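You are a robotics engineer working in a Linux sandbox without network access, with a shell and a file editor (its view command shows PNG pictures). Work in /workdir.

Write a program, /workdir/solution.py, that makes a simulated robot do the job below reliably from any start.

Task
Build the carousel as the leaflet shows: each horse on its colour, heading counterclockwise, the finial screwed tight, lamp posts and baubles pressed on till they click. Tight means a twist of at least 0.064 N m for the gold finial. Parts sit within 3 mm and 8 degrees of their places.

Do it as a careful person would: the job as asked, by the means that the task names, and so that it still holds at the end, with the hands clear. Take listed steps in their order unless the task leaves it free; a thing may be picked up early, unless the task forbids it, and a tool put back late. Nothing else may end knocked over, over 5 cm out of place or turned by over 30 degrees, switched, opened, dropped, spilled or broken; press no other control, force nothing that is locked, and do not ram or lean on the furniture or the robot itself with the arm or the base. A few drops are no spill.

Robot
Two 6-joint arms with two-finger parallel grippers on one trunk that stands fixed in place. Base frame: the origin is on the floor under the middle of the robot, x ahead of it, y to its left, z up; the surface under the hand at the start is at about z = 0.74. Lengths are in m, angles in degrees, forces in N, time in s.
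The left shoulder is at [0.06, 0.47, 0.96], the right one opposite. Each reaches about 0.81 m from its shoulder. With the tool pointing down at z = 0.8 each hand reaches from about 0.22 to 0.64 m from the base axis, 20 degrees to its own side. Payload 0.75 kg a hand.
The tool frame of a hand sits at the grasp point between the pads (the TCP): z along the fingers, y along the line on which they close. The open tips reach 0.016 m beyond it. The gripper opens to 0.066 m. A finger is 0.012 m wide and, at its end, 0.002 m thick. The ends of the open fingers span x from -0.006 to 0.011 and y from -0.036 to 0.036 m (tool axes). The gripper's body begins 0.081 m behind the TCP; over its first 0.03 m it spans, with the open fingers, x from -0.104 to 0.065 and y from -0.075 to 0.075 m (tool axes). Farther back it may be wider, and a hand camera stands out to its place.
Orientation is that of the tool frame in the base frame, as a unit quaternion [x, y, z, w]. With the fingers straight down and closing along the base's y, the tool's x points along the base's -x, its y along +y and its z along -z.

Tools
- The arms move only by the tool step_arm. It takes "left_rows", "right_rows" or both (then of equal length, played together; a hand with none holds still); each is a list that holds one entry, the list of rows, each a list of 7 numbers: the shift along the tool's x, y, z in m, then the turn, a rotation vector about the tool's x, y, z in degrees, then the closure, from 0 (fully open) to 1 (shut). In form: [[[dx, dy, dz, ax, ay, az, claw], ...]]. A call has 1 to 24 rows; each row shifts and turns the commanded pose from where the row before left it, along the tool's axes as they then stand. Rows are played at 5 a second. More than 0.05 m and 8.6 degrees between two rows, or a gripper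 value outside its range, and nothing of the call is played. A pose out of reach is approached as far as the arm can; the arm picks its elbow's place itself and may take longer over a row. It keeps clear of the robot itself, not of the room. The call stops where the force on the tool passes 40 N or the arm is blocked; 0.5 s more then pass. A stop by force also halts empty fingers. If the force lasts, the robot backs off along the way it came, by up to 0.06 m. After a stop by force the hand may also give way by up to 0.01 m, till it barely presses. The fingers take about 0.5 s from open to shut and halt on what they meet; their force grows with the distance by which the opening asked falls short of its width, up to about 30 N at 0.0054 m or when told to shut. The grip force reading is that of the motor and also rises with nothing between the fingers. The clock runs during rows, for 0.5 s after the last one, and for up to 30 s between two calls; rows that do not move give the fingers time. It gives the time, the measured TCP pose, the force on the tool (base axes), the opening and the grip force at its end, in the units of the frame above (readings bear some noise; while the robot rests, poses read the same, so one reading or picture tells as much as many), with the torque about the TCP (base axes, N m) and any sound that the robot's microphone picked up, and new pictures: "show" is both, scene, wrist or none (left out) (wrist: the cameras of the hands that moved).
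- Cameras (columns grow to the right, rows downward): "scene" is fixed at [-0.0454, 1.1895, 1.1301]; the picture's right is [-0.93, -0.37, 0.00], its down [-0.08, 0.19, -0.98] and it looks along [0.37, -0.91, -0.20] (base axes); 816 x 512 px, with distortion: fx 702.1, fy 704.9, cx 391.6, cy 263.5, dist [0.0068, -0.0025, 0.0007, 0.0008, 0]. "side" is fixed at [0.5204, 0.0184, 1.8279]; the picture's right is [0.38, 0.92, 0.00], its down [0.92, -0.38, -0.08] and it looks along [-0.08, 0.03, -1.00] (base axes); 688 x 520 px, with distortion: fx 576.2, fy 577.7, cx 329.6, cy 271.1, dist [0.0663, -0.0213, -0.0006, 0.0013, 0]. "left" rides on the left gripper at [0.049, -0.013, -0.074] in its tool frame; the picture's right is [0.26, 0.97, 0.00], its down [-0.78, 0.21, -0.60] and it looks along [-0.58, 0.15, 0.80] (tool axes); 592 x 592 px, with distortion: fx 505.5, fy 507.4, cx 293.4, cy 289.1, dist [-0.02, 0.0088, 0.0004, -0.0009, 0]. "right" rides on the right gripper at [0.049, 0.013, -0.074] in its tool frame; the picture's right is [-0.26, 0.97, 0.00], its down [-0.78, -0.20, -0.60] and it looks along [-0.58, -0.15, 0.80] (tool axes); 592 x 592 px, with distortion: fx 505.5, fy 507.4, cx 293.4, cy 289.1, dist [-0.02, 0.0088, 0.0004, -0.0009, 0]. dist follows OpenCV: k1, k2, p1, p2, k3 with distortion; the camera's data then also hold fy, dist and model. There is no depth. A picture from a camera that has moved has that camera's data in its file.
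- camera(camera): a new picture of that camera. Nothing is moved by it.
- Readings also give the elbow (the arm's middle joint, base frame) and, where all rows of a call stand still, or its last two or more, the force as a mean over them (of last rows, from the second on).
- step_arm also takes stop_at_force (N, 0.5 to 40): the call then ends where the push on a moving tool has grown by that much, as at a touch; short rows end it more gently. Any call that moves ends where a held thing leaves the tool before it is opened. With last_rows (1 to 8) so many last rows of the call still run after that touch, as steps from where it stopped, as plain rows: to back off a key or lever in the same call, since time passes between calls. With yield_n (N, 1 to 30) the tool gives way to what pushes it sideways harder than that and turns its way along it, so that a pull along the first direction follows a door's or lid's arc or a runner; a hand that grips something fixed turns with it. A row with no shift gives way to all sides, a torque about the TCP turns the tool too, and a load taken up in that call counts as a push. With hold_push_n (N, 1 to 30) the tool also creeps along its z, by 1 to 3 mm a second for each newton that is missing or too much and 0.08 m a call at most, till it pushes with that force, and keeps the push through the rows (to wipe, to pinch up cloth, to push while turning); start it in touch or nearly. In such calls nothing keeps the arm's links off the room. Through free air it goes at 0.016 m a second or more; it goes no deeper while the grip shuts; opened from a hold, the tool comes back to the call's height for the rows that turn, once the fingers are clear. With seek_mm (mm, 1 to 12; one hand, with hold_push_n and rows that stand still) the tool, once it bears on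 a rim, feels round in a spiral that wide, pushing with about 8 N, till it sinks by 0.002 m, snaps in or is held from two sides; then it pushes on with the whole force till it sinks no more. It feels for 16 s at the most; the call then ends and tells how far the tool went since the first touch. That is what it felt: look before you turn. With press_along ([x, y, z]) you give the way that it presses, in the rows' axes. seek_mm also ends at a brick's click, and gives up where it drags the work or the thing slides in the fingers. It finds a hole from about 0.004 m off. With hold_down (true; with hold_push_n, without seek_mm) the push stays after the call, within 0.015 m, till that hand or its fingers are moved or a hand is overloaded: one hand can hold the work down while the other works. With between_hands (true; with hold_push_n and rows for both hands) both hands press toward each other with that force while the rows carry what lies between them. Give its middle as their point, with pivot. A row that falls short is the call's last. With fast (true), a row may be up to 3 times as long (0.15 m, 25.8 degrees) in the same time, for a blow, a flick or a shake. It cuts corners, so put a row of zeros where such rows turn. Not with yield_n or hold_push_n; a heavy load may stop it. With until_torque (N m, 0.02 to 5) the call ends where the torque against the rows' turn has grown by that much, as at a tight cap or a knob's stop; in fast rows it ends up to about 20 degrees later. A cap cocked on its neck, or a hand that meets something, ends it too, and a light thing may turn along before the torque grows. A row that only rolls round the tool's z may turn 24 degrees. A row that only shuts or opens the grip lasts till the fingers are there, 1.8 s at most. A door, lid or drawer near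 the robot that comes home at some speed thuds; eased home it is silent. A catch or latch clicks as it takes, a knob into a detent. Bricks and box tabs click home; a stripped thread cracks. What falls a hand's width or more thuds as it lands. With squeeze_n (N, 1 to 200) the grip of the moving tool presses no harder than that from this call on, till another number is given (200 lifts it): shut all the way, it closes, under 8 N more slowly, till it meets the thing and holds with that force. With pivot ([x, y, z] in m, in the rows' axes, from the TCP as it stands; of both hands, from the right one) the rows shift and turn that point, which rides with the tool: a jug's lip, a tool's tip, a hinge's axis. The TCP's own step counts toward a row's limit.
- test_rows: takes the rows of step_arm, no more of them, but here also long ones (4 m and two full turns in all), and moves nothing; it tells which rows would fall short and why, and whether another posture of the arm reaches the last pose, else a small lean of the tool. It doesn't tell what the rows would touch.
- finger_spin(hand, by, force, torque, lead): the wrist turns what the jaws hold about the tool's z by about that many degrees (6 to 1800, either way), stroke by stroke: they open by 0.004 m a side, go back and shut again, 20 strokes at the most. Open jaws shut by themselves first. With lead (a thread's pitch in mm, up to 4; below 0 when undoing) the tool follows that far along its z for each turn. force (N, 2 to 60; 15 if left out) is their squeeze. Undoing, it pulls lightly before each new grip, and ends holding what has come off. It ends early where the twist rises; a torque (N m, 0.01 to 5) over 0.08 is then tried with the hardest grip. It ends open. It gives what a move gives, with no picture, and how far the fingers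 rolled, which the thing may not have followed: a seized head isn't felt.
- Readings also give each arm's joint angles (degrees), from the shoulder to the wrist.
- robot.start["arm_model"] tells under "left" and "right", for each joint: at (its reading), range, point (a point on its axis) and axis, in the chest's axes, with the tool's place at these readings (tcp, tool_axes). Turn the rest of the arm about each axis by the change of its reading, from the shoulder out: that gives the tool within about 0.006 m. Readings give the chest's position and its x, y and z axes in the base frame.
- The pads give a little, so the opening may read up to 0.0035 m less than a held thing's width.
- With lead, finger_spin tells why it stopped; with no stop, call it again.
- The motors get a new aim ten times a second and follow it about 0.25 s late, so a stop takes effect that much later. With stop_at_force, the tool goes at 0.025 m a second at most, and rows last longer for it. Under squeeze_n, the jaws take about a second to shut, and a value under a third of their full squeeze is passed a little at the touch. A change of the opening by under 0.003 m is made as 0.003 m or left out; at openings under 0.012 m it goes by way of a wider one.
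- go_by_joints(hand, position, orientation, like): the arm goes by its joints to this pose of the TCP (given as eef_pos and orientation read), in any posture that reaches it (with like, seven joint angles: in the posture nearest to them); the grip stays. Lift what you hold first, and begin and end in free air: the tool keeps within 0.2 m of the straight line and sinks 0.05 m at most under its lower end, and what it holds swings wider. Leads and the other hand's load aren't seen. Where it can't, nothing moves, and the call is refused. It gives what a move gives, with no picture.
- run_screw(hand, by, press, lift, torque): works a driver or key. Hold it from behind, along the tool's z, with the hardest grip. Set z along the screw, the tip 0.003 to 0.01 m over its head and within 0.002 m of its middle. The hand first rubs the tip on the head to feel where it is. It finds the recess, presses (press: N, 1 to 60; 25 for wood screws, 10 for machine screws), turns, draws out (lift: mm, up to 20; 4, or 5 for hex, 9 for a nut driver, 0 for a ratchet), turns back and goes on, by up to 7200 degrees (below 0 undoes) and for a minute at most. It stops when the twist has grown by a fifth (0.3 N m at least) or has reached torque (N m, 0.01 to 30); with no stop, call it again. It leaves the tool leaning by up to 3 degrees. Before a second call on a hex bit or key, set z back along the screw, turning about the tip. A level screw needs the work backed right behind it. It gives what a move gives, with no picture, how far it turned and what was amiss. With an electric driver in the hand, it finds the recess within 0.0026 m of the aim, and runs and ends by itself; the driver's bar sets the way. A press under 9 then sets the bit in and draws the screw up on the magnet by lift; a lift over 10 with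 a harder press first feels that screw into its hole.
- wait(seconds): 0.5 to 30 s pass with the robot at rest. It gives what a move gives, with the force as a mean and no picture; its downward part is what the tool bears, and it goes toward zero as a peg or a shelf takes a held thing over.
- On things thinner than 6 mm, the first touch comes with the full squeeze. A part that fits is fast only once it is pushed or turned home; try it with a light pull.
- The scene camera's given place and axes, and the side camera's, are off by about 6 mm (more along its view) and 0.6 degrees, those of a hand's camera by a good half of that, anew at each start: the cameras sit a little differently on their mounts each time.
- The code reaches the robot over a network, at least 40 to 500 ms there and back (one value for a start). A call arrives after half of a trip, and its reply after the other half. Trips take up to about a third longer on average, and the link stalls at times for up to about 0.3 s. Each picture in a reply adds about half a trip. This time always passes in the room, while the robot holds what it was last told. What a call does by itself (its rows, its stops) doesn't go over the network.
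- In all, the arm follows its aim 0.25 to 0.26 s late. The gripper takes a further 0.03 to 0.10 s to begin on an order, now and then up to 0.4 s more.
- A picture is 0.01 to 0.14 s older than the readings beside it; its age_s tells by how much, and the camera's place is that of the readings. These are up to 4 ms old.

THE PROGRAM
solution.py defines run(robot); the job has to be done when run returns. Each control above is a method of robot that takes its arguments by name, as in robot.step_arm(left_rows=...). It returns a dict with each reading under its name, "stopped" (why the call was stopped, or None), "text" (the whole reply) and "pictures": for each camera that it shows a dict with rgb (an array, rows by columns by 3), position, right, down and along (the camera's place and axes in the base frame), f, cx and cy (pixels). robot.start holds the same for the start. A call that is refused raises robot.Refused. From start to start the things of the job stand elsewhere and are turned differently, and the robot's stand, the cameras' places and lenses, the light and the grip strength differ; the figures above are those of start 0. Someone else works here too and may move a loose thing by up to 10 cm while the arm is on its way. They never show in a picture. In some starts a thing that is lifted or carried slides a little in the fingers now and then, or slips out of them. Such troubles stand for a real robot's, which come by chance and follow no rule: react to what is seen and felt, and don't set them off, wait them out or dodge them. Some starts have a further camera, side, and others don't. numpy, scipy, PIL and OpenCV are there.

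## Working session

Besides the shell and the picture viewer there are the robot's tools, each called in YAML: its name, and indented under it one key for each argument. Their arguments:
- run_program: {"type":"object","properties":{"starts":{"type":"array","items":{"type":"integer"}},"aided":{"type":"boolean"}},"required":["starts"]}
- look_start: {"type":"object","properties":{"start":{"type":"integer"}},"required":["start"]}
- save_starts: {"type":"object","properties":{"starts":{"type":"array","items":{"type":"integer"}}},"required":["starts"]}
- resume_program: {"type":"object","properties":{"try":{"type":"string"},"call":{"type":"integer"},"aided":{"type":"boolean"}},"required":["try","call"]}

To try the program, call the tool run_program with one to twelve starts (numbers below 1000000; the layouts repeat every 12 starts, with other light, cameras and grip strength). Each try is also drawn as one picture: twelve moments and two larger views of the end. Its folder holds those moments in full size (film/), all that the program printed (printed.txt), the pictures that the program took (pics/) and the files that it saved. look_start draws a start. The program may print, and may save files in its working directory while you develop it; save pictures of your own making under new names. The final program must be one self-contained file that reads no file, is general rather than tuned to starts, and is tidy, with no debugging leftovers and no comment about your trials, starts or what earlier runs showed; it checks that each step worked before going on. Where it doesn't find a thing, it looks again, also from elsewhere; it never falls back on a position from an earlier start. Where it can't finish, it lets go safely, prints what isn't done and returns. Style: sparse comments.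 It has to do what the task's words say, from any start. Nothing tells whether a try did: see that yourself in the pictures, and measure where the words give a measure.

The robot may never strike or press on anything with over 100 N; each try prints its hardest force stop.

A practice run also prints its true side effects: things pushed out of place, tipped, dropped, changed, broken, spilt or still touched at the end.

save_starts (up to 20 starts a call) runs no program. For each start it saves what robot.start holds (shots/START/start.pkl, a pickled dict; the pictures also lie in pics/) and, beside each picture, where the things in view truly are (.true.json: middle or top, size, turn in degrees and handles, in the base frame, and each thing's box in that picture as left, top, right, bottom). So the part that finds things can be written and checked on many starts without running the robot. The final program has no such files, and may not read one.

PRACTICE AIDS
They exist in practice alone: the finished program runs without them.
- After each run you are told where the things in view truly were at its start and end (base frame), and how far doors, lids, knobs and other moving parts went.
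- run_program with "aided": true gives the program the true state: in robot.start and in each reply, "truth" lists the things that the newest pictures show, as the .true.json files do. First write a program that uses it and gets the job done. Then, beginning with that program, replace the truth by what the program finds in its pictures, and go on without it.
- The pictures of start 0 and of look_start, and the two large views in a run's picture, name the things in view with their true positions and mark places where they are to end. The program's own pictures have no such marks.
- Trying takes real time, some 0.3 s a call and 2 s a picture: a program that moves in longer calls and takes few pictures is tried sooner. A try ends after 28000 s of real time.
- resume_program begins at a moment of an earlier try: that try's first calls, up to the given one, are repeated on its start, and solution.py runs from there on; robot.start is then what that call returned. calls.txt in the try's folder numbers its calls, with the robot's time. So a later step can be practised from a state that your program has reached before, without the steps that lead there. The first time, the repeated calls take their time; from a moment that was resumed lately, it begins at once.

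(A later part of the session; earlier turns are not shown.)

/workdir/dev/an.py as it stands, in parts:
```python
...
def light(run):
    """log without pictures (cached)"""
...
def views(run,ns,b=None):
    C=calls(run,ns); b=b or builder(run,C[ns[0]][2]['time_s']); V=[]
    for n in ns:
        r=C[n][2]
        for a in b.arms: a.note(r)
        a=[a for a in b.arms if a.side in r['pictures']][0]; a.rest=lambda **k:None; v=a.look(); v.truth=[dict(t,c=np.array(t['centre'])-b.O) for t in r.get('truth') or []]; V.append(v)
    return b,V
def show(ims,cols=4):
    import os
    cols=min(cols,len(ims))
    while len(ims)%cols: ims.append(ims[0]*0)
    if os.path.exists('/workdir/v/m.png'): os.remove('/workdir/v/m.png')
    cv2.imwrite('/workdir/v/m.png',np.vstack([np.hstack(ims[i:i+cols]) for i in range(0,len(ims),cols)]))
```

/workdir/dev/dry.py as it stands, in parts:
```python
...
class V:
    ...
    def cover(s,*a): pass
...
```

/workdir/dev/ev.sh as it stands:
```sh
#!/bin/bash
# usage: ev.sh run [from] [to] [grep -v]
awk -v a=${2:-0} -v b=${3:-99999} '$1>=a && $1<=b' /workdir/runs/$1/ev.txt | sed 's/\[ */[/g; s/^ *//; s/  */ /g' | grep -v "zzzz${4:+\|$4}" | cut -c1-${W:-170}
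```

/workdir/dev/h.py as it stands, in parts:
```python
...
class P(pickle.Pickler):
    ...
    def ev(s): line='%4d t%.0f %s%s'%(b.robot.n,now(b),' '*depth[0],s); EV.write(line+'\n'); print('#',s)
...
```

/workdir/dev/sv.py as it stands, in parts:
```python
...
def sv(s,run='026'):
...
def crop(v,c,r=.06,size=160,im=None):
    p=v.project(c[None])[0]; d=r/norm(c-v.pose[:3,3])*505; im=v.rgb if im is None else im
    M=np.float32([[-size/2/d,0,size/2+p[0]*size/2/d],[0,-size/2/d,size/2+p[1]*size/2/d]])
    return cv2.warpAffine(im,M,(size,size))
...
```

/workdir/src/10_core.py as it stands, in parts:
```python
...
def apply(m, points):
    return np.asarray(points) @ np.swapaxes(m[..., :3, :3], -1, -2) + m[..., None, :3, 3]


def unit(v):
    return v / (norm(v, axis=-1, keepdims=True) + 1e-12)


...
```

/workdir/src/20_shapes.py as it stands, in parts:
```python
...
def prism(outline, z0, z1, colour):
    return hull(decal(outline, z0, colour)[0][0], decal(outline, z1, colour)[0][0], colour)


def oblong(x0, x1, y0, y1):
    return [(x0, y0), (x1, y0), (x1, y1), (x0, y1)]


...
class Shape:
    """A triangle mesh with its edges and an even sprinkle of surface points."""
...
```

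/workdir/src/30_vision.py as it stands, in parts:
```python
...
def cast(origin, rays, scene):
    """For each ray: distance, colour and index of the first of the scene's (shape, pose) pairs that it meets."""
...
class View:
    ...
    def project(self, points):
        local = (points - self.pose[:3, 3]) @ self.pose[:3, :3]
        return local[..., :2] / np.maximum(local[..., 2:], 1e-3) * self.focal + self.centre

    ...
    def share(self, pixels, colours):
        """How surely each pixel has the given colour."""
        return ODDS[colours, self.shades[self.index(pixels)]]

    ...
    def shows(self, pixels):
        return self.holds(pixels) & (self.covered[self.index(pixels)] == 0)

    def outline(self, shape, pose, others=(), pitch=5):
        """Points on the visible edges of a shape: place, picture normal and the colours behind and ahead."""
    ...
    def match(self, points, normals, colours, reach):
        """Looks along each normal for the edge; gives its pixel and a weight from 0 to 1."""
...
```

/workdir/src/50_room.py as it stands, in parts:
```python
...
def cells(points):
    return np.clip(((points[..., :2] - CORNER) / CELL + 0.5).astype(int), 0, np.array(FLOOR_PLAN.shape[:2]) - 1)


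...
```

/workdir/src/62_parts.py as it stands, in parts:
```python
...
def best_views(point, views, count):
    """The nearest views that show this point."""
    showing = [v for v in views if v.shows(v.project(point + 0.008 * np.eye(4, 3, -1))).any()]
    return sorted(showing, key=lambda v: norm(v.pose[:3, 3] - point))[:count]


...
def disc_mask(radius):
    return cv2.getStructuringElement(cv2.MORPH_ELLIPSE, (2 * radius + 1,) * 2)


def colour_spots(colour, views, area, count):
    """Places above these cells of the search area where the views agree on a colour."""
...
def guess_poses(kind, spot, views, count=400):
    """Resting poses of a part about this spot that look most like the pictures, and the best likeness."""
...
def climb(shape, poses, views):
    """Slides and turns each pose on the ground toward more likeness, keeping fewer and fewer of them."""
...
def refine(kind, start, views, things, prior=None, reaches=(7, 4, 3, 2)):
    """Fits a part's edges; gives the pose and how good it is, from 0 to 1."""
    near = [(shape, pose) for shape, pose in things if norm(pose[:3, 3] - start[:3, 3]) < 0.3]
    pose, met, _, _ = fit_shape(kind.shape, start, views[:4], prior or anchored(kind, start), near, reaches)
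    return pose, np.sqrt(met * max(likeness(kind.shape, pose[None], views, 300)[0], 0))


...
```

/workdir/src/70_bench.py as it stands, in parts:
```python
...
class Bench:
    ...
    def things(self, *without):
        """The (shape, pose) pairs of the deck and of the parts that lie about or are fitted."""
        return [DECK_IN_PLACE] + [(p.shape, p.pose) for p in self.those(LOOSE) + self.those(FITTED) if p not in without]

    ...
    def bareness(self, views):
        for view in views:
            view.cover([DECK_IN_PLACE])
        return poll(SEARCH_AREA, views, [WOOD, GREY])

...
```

View /workdir/v/m.png

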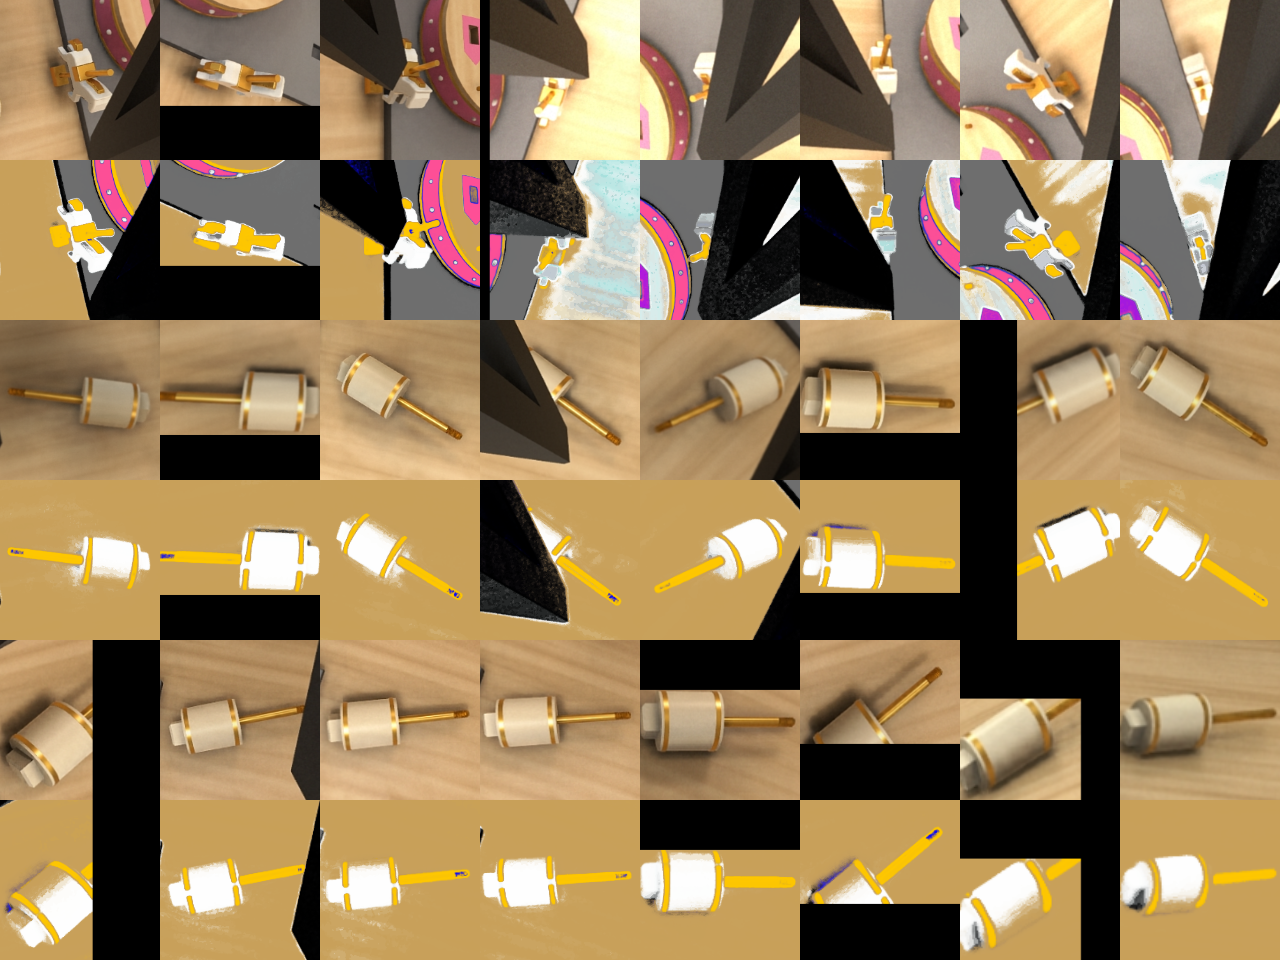

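```bash
cd /workdir/dev; cat > t60.py <<'E'
from sv import *
ims=[]
for s in map(int,sys.argv[1:]):
    b,V,T=sv(s); V=V[:36]
    for p in b.parts:
        if p.kind in (UPPER,HORSES[1],BAUBLE,FINIAL,POST): p.state=MISSING
    bare=b.bareness(V); busy=(cv2.dilate(np.uint8(bare<.5),disc_mask(2))>0)&~b.clutter
    for v in V: v.cover(b.things())
    sp=colour_spots(WHITE,V,WORK_AREA&busy,40)
    C=[[t for t in T if t['name']==NAME[k]][0]['c'] for k in (UPPER,HORSES[1])]
    print(s,[[i for i,p in enumerate(sp) if norm((p-c)[:2])<.035] for c in C],np.round(np.array(C)/MM).tolist(),'clutter',[b.clutter[tuple(cells(c)//3)] for c in C],len(sp))
    im=np.dstack([np.uint8(bare*255)]*3); im[b.clutter,0]=255; im=cv2.resize(im,None,fx=2,fy=2)
    for i,p in enumerate(sp): cv2.putText(im,str(i),tuple(int(v) for v in (cells(p)/3*2)[::-1]),0,.35,(0,0,255),1)
    for c in C: cv2.circle(im,tuple(int(v) for v in (cells(c)/3*2)[::-1]),9,(0,255,0),1)
    ims.append(im[30:330])
show(ims,2)
E
python3 t60.py 22 23 13 14 16 17
```

```text
22 [[5, 8], [21, 27]] [[-195.0, -44.0, 2.0], [-116.0, -42.0, -6.0]] clutter [np.False_, np.False_] 40
23 [[0], [9, 19]] [[-187.0, 2.0, -33.0], [5.0, -230.0, -1.0]] clutter [np.False_, np.False_] 40
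13 [[1], [14, 15]] [[-170.0, -312.0, -33.0], [-200.0, -59.0, -6.0]] clutter [np.False_, np.False_] 40
14 [[1], [16, 19]] [[5.0, -295.0, 7.0], [-145.0, -97.0, -6.0]] clutter [np.False_, np.False_] 40
16 [[1, 2], [3, 18]] [[-184.0, -63.0, 2.0], [5.0, -230.0, -1.0]] clutter [np.False_, np.False_] 40
17 [[0], [15, 21]] [[-183.0, -184.0, -33.0], [5.0, -230.0, -1.0]] clutter [np.False_, np.False_] 40
```

View /workdir/v/m.png

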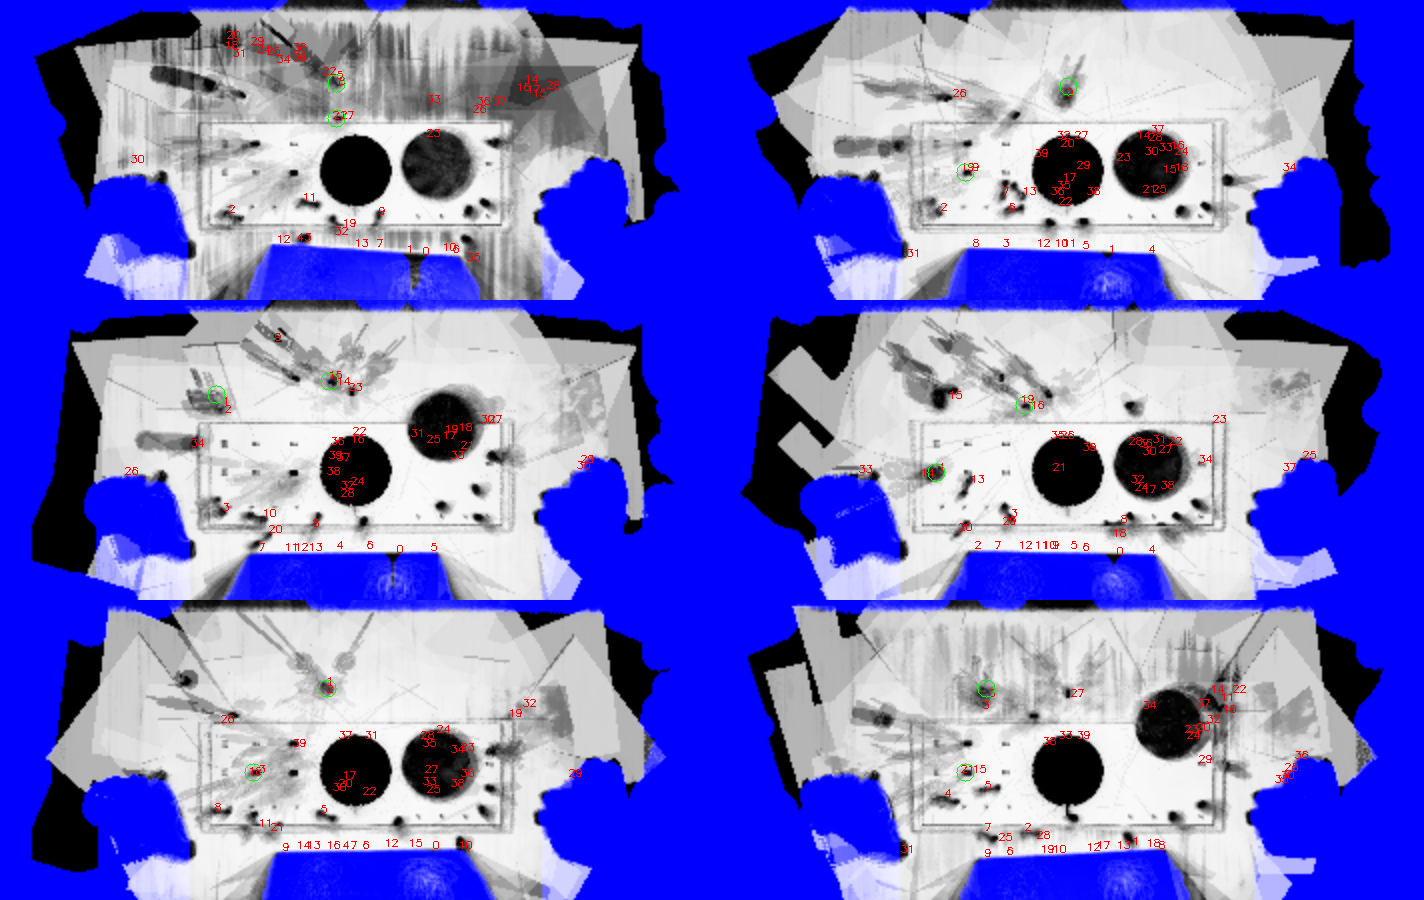

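```bash
cd /workdir/dev; cat > t61.py <<'E'
from sv import *
for s in map(int,sys.argv[1:]):
    b,V,T=sv(s); V=V[:36]; kind=UPPER; shape=kind.shape
    for p in b.parts:
        if p.kind in (UPPER,HORSES[1],BAUBLE,FINIAL,POST): p.state=MISSING
    bare=b.bareness(V); busy=(cv2.dilate(np.uint8(bare<.5),disc_mask(2))>0)&~b.clutter
    for v in V: v.cover(b.things())
    sp=colour_spots(WHITE,V,WORK_AREA&busy,13); t=[t for t in T if t['name']==NAME[kind]][0]; c=t['c']
    print(s,np.round(c/MM),t['tilt'],t['yaw'])
    for spot in sp:
        near=best_views(spot,V,5); poses,sc=guess_poses(kind,spot,near)
        line='%s g%.2f'%(mm(spot),sc)
        if norm((spot-c)[:2])<.04:
            poses,scores=climb(shape,poses,near); line+=' climb%s'%np.round(scores,2)
            for p in poses:
                pose,q=refine(kind,p,near,b.things()); line+=' | %s ax%s q%.2f'%(mm(apply(pose,[mid(NAME[kind])])[0]-c),np.round(pose[:3,2],1),q)
        print('  ',line)
E
python3 t61.py 23 13 17
```

```text
23 [-187.    2.  -33.] 90 -109.0
   (-165.0,-2.0,-20.0) g0.39 climb[0.36 0.35 0.35] | (41.1,-14.0,-0.6) ax[ 0.9 -0.3 -0. ] q0.45 | (41.3,8.1,0.8) ax[ 1.   0.2 -0.1] q0.19 | (18.7,-4.3,34.4) ax[-0. -0.  1.] q0.20
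   (186.0,92.5,-43.0) g0.39
   (91.5,-285.5,-31.0) g0.23
   (172.5,-146.0,-20.0) g0.46
   (186.0,182.5,-33.0) g0.58
   (177.0,34.0,-20.0) g0.44
   (91.5,-132.5,-31.0) g0.19
   (55.5,-146.0,-31.0) g0.18
   (172.5,-213.5,-33.0) g0.44
   (1.5,-213.5,8.0) g0.22
   (172.5,-29.0,-4.0) g0.44
   (172.5,-11.0,-4.0) g0.45
   (172.5,-69.5,-20.0) g0.48
13 [-170. -312.  -33.] 90 -67.0
   (186.0,92.5,-43.0) g0.39
   (-147.0,-299.0,-20.0) g0.45 climb[0.54 0.48 0.47] | (0.0,0.4,-1.5) ax[-0.9 -0.4 -0. ] q0.60 | (0.0,0.4,-1.4) ax[-0.9 -0.4 -0. ] q0.58 | (0.0,0.4,-1.4) ax[-0.9 -0.4 -0. ] q0.61
   (-129.0,-294.5,-33.0) g0.36
   (91.5,-299.0,-31.0) g0.22
   (177.0,-42.5,-4.0) g0.49
   (181.5,169.0,-33.0) g0.57
   (177.0,25.0,-20.0) g0.52
   (181.5,-218.0,-33.0) g0.47
   (127.5,-96.5,-33.0) g0.22
   (-291.0,-182.0,-33.0) g0.35
   (105.0,-209.0,-31.0) g0.22
   (181.5,-159.5,-20.0) g0.50
   (181.5,-137.0,-33.0) g0.36
17 [-183. -184.  -33.] 90 81.0
   (-165.0,-177.5,-33.0) g0.39 climb[0.53 0.34 0.32] | (0.0,-0.3,-0.8) ax[-1.   0.2 -0. ] q0.62 | (6.9,27.9,1.2) ax[-0.5  0.8 -0.1] q0.15 | (13.3,-37.7,2.9) ax[-0.1 -1.   0. ] q0.15
   (168.0,146.5,-4.0) g0.43
   (136.5,-96.5,-43.0) g0.21
   (-138.0,-191.0,-33.0) g0.45
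   (60.0,-276.5,-31.0) g0.24
   (42.0,-186.5,-31.0) g0.30
   (190.5,-137.0,-20.0) g0.45
   (136.5,-186.5,-43.0) g0.23
   (177.0,205.0,-33.0) g0.54
   (195.0,-186.5,-33.0) g0.45
   (186.0,-33.5,-20.0) g0.47
   (-156.0,344.5,-4.0) g0.29
   (181.5,43.0,-20.0) g0.48
```

```bash
cd /workdir/dev; cat > t62.py <<'E'
"""all rake pushes: foot path and true outcome"""
from an import *
import re
for run in sorted(glob.glob('/workdir/runs/02[46]_start*')):
    run=run.split('/')[-1]; s=int(run.split('start')[1]); O=np.array([.525,Y0.get(s%12,0),.79])
    try: evs=[l for l in open(f'/workdir/runs/{run}/ev.txt')]
    except Exception: continue
    if not any(' rake ' in l for l in evs): continue
    try: L=light(run)
    except Exception as e: print(run,'nolog'); continue
    out={}
    for l in open(f'/workdir/runs/{run}/out.txt'):
        m=re.match(r'\s*(\d+) t\d+ (\S+) (\w) .*part \[([^\]]*)\]',l)
        if m: out[int(m[1])]=(m[2],m[3],np.array(m[4].split(),float))
    def tr(n,name,p):
        T=[t for t in L[n][2].get('truth') or [] if name in t['name']]
        if not T: return None
        t=min(T,key=lambda t:norm((np.array(t['centre'])-O)[:2]/MM-p[:2])); return (np.array(t['centre'])-O)/MM,t['tilt'],t['yaw']
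    name=None
    for l in evs:
        w=l.split(); n=int(w[0])
        if w[2]=='rake': name='post' if 'post' in w[3] else 'bauble'
        if w[2]=='find' and name and n-1 in out and n-2 in out and out[n][0].startswith('lift') and out[n-1][0][:2] in('g2','gl'):
            a,e=out[n-2][2],out[n-1][2]; d=e-a; t0=tr(n-3,name,e); t1=tr(n,name,e)
            if t0 and t1: print(run[:3],s,n,name,out[n][1],'foot',np.round(a).astype(int),'head%.0f len%.0f dz%.0f'%(np.arctan2(d[1],d[0])/DEG,norm(d[:2]),d[2]),'| from',np.round(t0[0]).astype(int),t0[2],'moved%.0f dir%.0f'%(norm((t1[0]-t0[0])[:2]),np.arctan2(*(t1[0]-t0[0])[1::-1])/DEG),'to',np.round(t1[0][:2]).astype(int),t1[2])
E
python3 t62.py
```

```text
024_start8 nolog
026 12 105 bauble l foot [141 -12 -47] head91 len38 dz2 | from [141  13 -42] -91.0 moved32 dir95 to [138  45] -167.0
026 12 118 bauble l foot [146  23 -46] head100 len36 dz-1 | from [138  45 -42] -167.0 moved33 dir97 to [134  78] -157.0
026 12 132 bauble l foot [149  62 -46] head100 len24 dz1 | from [134  78 -42] -157.0 moved25 dir90 to [134 103] -144.0
026 13 135 bauble r foot [113  41 -34] head-89 len37 dz0 | from [113  19 -30] -20.0 moved33 dir-90 to [113 -14] -79.0
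026 13 151 bauble r foot [121   8 -34] head-110 len36 dz1 | from [113 -14 -30] -79.0 moved29 dir-94 to [111 -43] 93.0
026 15 114 post r foot [112  29 -34] head-89 len37 dz0 | from [111  -8 -31] 29.0 moved12 dir-138 to [102 -16] -153.0
026 15 316 post r foot [116 -12 -34] head-119 len36 dz2 | from [103 -15 -31] -153.0 moved26 dir-141 to [ 83 -31] 176.0
026 15 331 post r foot [100 -31 -34] head-107 len37 dz1 | from [ 83 -31 -31] 176.0 moved3 dir-108 to [ 82 -34] 168.0
026 15 344 post r foot [100 -39 -35] head-120 len36 dz1 | from [ 82 -34 -31] 168.0 moved4 dir-117 to [ 80 -38] 157.0
026 15 384 post r foot [100 -47 -33] head-159 len14 dz1 | from [ 80 -38 -31] 157.0 moved3 dir162 to [ 77 -37] -23.0
026 17 140 bauble r foot [117 -10 -35] head104 len30 dz0 | from [106  13 -30] -102.0 moved16 dir169 to [90 16] -169.0
026 17 182 bauble l foot [108  26 -34] head167 len14 dz-1 | from [ 90  16 -30] -169.0 moved5 dir-158 to [85 14] -162.0
026 18 150 bauble l foot [136  85 -46] head90 len38 dz-1 | from [137 105 -42] 35.0 moved35 dir92 to [136 140] 40.0
026 18 163 bauble l foot [134 120 -45] head87 len38 dz-1 | from [136 140 -42] 40.0 moved35 dir88 to [137 175] 47.0
026 20 98 bauble l foot [135  54 -45] head89 len38 dz0 | from [137  75 -42] 81.0 moved34 dir88 to [138 109] 77.0
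026 20 119 bauble l foot [136  89 -34] head90 len36 dz0 | from [138 109 -42] 77.0 moved0 dir0 to [138 109] 77.0
026 20 141 bauble l foot [140  89 -47] head89 len38 dz0 | from [138 109 -42] 77.0 moved33 dir85 to [141 142] 61.0
026 20 162 bauble l foot [145 124 -47] head91 len37 dz1 | from [141 142 -42] 61.0 moved36 dir101 to [134 177] 150.0
026 20 183 bauble l foot [138 162 -46] head91 len24 dz-0 | from [134 177 -42] 150.0 moved25 dir88 to [135 202] 152.0
026 20 245 bauble l foot [135 181 -46] head88 len37 dz-0 | from [135 202 -42] 152.0 moved32 dir86 to [137 234] 149.0
026 21 108 bauble l foot [123   8 -34] head112 len35 dz-3 | from [118  29 -30] 14.0 moved31 dir107 to [109  59] 6.0
026 22 155 post r foot [109  68 -34] head-101 len37 dz-1 | from [110  49 -31] 67.0 moved34 dir-113 to [97 18] 67.0
026 22 240 post r foot [119  26 -34] head-99 len39 dz-1 | from [ 97  18 -31] 67.0 moved19 dir-108 to [91  0] 18.0
026 23 150 bauble r foot [115  57 -34] head-90 len37 dz-1 | from [114  37 -30] -92.0 moved35 dir-90 to [114   2] -91.0
```

```bash
cd /workdir/dev; cat > t63.py <<'E'
from sv import *
ims=[]; c=np.array([.092,0,-.02])
def over(v,shape,pose=np.eye(4),size=300,r=.025):
    im=np.ascontiguousarray(crop(v,c,r,size)[...,::-1]); p0=v.project(c[None])[0]; k=size/2/(r/norm(c-v.pose[:3,3])*505)
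    pts,_,_=v.outline(Shape([(cn/MM,i%9) for i,cn in enumerate(shape.corners)]),pose,[],2)
    for p in v.project(pts): cv2.circle(im,tuple(int(x) for x in size/2-(p-p0)*k),1,(255,0,0),-1)
    return im
KEY=Shape(prism(oblong(80,100,-11,11),-26,-12,GOLD))
all_=[]
for run,ns in(('026_start15',[271,319]),('026_start17',[145,149,187]),('026_start22',[159,163])):
    b,V=views(run,ns); all_+=V
for s in (13,18,21):
    b,V,T=sv(s)
    for v in V: v.cover([])
    all_+=sorted([v for v in V if v.shows(v.project(c[None]))[0] and not np.isfinite(cast(c+(.012,0,0),unit(v.pose[:3,3]-c)[None],[DECK_IN_PLACE])[0][0]) and v.pose[0,3]>.03],key=lambda v:v.pose[2,3])[:3]
pickle.dump([(v.rgb,v.pose,v.focal,v.centre) for v in all_],open('keyviews.pkl','wb'))
show([over(v,KEY) for v in all_[:15]],5)
E
python3 t63.py
```

```text
(no output)
```

View /workdir/v/m.png

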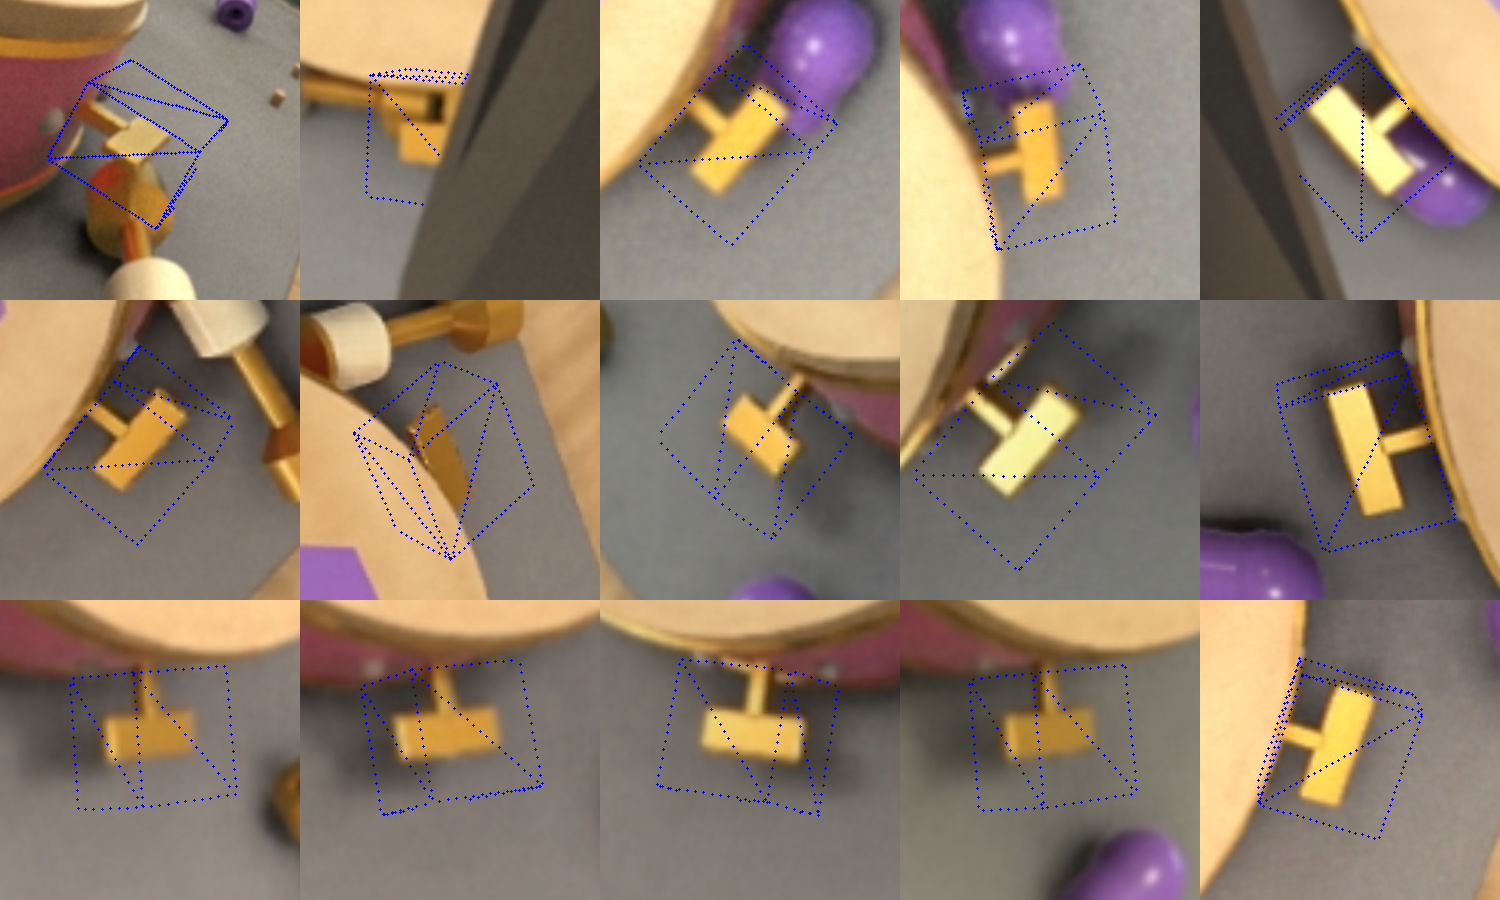

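```bash
cd /workdir/dev; cat >> t63.py <<'E'
from scipy.optimize import minimize
use=[all_[i] for i in (2,3,5,7,8,9,10,11,12,13,14,6)]
def key(p): return prism(oblong(p[0],p[1],-p[2],p[2]),p[3],p[4],GOLD)
def score(p):
    tot=0; cs=np.concatenate([c_ for c_,_ in key(p)])*MM
    for v in use:
        px=v.project(cs); x0=np.floor(v.project(c[None])[0]-40); m=np.zeros((640,640),np.uint8)
        cv2.fillConvexPoly(m,cv2.convexHull(np.int32((px-x0+.5)*8*16)),1,8,4)
        m=cv2.resize(np.float32(m),(80,80),interpolation=cv2.INTER_AREA)
        g=np.moveaxis(np.mgrid[:80,:80][::-1],0,-1)+x0
        tot+=(m*(1-v.share(g,GREY)-v.share(g,BLACK)-v.share(g,PURPLE)-v.share(g,PINK)-.55)).sum()
    return -tot
p0=np.array([86,93,9.5,-21.5,-18.5])
r=minimize(score,p0,method='Nelder-Mead',options=dict(initial_simplex=p0+np.r_[np.zeros((1,5)),np.eye(5)*1.5],maxfev=500)); print(r.x,r.fun,score(p0))
KEY=Shape(key(r.x)); show([over(v,KEY,size=240) for v in all_[:10]],5)
E
python3 t63.py
```

```text
[ 85.17  93.68   9.82 -21.37 -18.05] -2265.69482421875 -2020.5613
```

```bash
cd /workdir; grep -h "refine.*line_up.*horse" runs/026_start*/out.txt | sed 's/.*horse //; s/\[ */[/g; s/  */ /g; s/\[[^]]*\] tilt \[[^]]*\] //' | awk '{printf "%s; ", $0} END {print ""}' | sed 's/change //g; s/ \[0 0\]//g; s/ \[0, 0\]//g' | cut -c1-3000; echo; grep -h "refine.*line_up.*bauble" runs/026_start*/out.txt | sed 's/.*bauble //' | cut -c1-5 | tr '\n' ' '; echo; grep -h "refine.*feel_hold.*bauble" runs/026_start*/out.txt | sed 's/.*bauble //' | cut -c1-5 | tr '\n' ' '; W=150 bash dev/ev.sh 026_start18 835 885; W=150 bash dev/ev.sh 026_start20 1120 1153
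```

```text
q0.66 q0.62 q0.62 q0.79 q0.56 q0.68 q0.61 q0.66 q0.25 q0.28 q0.28 q0.30 q0.65 q0.72 q0.63 q0.55 q0.55 q0.49 q0.55 q0.69 q0.75 q0.56 q0.56 q0.55 q0.52 q0.60 q0.65 q0.65 q0.63 q0.68 q0.78 q0.52 q0.50 q0.49 q0.51 q0.75 q0.31 q0.31 q0.30 q0.29 q0.48 q0.42 q0.45 q0.50 q0.27 q0.31 q0.35 q0.36 q0.58 q0.61 q0.58 q0.47 q0.65 q0.73 q0.70 q0.27 q0.24 q0.34 q0.31 q0.68 q0.71 q0.60 q0.68 q0.53 q0.44 q0.44 q0.48 q0.43 q0.41 q0.43 q0.43 q0.32 q0.32 q0.31 q0.31 q0.68 q0.79 q0.70 q0.69 q0.73 q0.71 q0.80 q0.45 q0.43 q0.46 q0.45 840 t1522 feel_hold -> op14.4 [true-(-0.4,1.0,1.5) tilt1 yaw-90 vs tilt0 yaw0]
849 t1541 line_up -> az -39 lean 22 roll 0 camunder [true-(0.2,-0.2,0.7) tilt0 yaw-50 vs tilt0 yaw40]
854 t1554 peck -> True (-0.6,-0.2,2.5)
857 t1557 sink -> True (1.9,3.6,-2.0)
858 t1558 HEARD snap
858 t1558 press -> clicks+1 z-floor 2.4 F[-1. 1. 12.]
861 t1562 step 14 bauble ck=1562.0 cpu208 wall2990 mem346
861 t1562 grasp bauble (98.2,-149.0,-29.9) r az 50 lean 29 roll 0 camunder op37
866 t1572 sight -> (97.8,-149.6,-29.8) [true-(0.3,0.3,-0.1) tilt83 yaw114 vs tilt79 yaw-86]
872 t1582 feel_hold -> op22.4 [true-(0.3,-0.9,0.7) tilt84 yaw108 vs tilt68 yaw-94]
882 t1598 line_up -> az -3 lean 37 roll 0 camover [true-(-1.1,0.7,-0.3) tilt67 yaw-179 vs tilt31 yaw14]
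1120 t1982 line_up -> az -25 lean 36 roll 0 camover [true-(1.0,1.7,-1.3) tilt64 yaw-102 vs tilt20 yaw-163]
1130 t1998 line_up -> az -10 lean 57 roll 0 camover [true-(1.9,-0.1,-5.0) tilt63 yaw-126 vs tilt8 yaw-149]
1139 t2011 line_up -> az -9 lean 49 roll 0 camover [true-(0.2,-0.7,-7.0) tilt63 yaw-111 vs tilt1 yaw-149]
1146 t2028 peck -> False (-0.1,2.5,4.8)
1152 t2035 line_up -> az -10 lean 47 roll 0 camover [true-(-3.8,2.9,-4.4) tilt63 yaw-107 vs tilt37 yaw-143]
```

```bash
cd /workdir; grep -h "refine.*refit_hold.*horse\|refine.*measure.*horse" runs/026_start*/out.txt | head -2;  grep -h "refine.*horse" runs/026_start*/out.txt | grep -v "sight\|inspect" | sed 's/.*horse //; s/\[ */[/g; s/  */ /g; s/\[[^]]*\] tilt \[[^]]*\] //; s/change //; s/ \[[0, ]*\]$//' | awk '{printf "%s; ", $0} END {print ""}' | cut -c1-2600; echo; W=150 bash dev/ev.sh 026_start20 1095 1121; cd dev; python3 pic.py -s 330 -c 5 026_start18:872o,882o 026_start20:1120o
```

```text
    refine measure/best_fit teal horse q0.70 [138.5  -9.9 -18.6] tilt [ 0.3 -0.5] change [-0.   0.8 -0.1] [0.2 0.1 0.4] [np.float64(0.95), np.float64(0.81)]
    refine measure/best_fit teal horse q0.60 [112.9  39.6  -4.3] tilt [0.3 0.4] change [-0.3  0.1 -0.4] [-0.2  0.3 -0.3] [np.float64(0.82), np.float64(0.8)]
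q0.70 [-0. 0.8 -0.1] [0.2 0.1 0.4] [np.float64(0.95), np.float64(0.81)]; q0.60 [-0.3 0.1 -0.4] [-0.2 0.3 -0.3] [np.float64(0.82), np.float64(0.8)]; q0.70 [-0.7 -1.3 -1.5] [-0.9 -0.1 -0.3] [np.float64(0.79), np.float64(0.81)]; q0.49 [-0.4 -0.7 0.4] [-0.9 -0. 0.3] [np.float64(0.81)]; q0.70 [0.4 0.1 0.1] [-0.2 -0.4 0.3] [np.float64(0.78), np.float64(0.81)]; q0.43 [-0.7 -0.1 -1.3] [-0.6 0. 0.1] [np.float64(0.73), np.float64(0.75)]; q0.22 [-0.1 0.1 -0.5] [-0.4 0.8 -0.1] [np.float64(0.73), np.float64(0.75)]; q0.43 [0.5 1.3 1.9] [0.7 -1.1 -0.2] [np.float64(0.73), np.float64(0.75)]; q0.42 [-1.1 -0.7 0.3] [-0.7 0.1 0.1] [np.float64(0.73), np.float64(0.75)]; q0.42 [0.4 -0.2 1.2] [-0.2 0. -0. ] [np.float64(0.73)]; q0.56 [-0. 0.3 0.3] [-0.1 -0. -0.1] [np.float64(0.78), np.float64(0.89)]; q0.63 [-0.4 0.1 -1.5] [-0.4 0.2 -0.4] [np.float64(0.64), np.float64(0.78)]; q0.77 [0.5 -0.2 0.8] [-0. -0.1 0.3] [np.float64(0.79)]; q0.66 [-0.1 -0.4 0. ] [-0.2 -0.2 -0.2] [np.float64(0.84), np.float64(0.81)]; q0.55 [-0.3 -0.5 -1. ] [-0.1 0.1 0. ] [np.float64(0.81), np.float64(0.82)]; q0.56 [1.9 0.4 -1.4] [0.8 -2.1 -0.1] [np.float64(0.81), np.float64(0.82)]; q0.56 [4.5 1.5 -1.9] [1.6 -4.1 -0.1] [np.float64(0.81), np.float64(0.82)]; q0.55 [1.3 0.1 -1.4] [0.4 -1. 0. ] [np.float64(0.81), np.float64(0.82)]; q0.66 [-0.1 0.3 1.2] [-0.1 -0.1 -0.3] [np.float64(0.79)]; q0.63 [0. 0. 0.2] [-0.1 -0.3 0.3] [np.float64(0.87), np.float64(0.78)]; q0.64 [-1.2 -0. -2.5] [0.1 0.1 -0. ] [np.float64(0.83), np.float64(0.82)]; q0.35 [0.6 1.1 0.9] [1.3 -0.7 0.6] [np.float64(0.82)]; q0.66 [0.1 0.2 -0.1] [0.1 -0.2 0.5] [np.float64(0.87), np.float64(0.88)]; q0.54 [-0.9 -0.1 0.3] [0.6 -0. -0.2] [np.float64(0.7), np.float64(0.82)]; q0.54 [0.2 3.8 -3.7] [6.6 -1.6 -0.3] [np.float64(0.7), np.float64(0.82)]; q0.54 [-0.7 0.3 0.9] [-0.8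 0.4 -0.2] [np.float64(0.7), np.float64(0.82)]; q0.54 [-0.6 0.7 0.8] [2.5 -0.5 -0.1] [np.float64(0.7), np.float64(0.82)]; q0.66 [0.6 -0.3 -0.6] [-0.4 -0.3 0. ] [np.float64(0.81)]; q0.64 [-0.2 0. -0. ] [-0.1 -0. 0.3] [np.float64(0.84), np.float64(0.85)]; q0.63 [-1.5 -0.5 -4.9] [0.1 -0.1 2.1] [np.float64(0.8), np.float64(0.81)]; q0.46 [0.4 -0. 0.5] [0.1 -0.3 -0.2] [np.float64(0.81)]; q0.61 [-0.2 0.4 -0. ] [0.1 -0.2 -0.3] [np.float64(0.75), np.float64(0.94)]; q0.56 [-1.8 -1.5 -3.4] [-1.2 0.7 -1. ] [np.float64(0.77), np.float64(0.78)]; q0.57 [0.1 0.8 -0.2] [-0.5 0.9 -1. ] [np.float64(0.77), np.float64(0.78)]; q0.57 [0.3 1. 0.1] [-0.9 1.5 -1.4] [np.float64(0.77), np.float64(0.78)]; q0.49 [1.4 2. 0.7] [5.6 -3.3 -1. ] [np.float64(0.77), np.float64(0.78)]; q0.58 [0.5 1.3 2. ] [0.8 -0.7 -0.1] [n

1097 t1942 HEARD snap
1097 t1942 press -> clicks+1 z-floor 3.4 F[-7. -8. 13.]
1099 t1944 step 15 bauble ck=1943.8 cpu278 wall3562 mem313
1099 t1944 grasp bauble (137.0,235.0,-42.7) l az 0 lean 29 roll 0 camunder op37
1103 t1952 sight -> (138.7,234.2,-42.2) [true-(-1.8,-0.5,0.3) tilt86 yaw149 vs tilt83 yaw136]
1109 t1962 feel_hold -> op22.6 [true-(-3.5,-1.2,2.2) tilt87 yaw152 vs tilt67 yaw64]
1120 t1982 line_up -> az -25 lean 36 roll 0 camover [true-(1.0,1.7,-1.3) tilt64 yaw-102 vs tilt20 yaw-163]
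```

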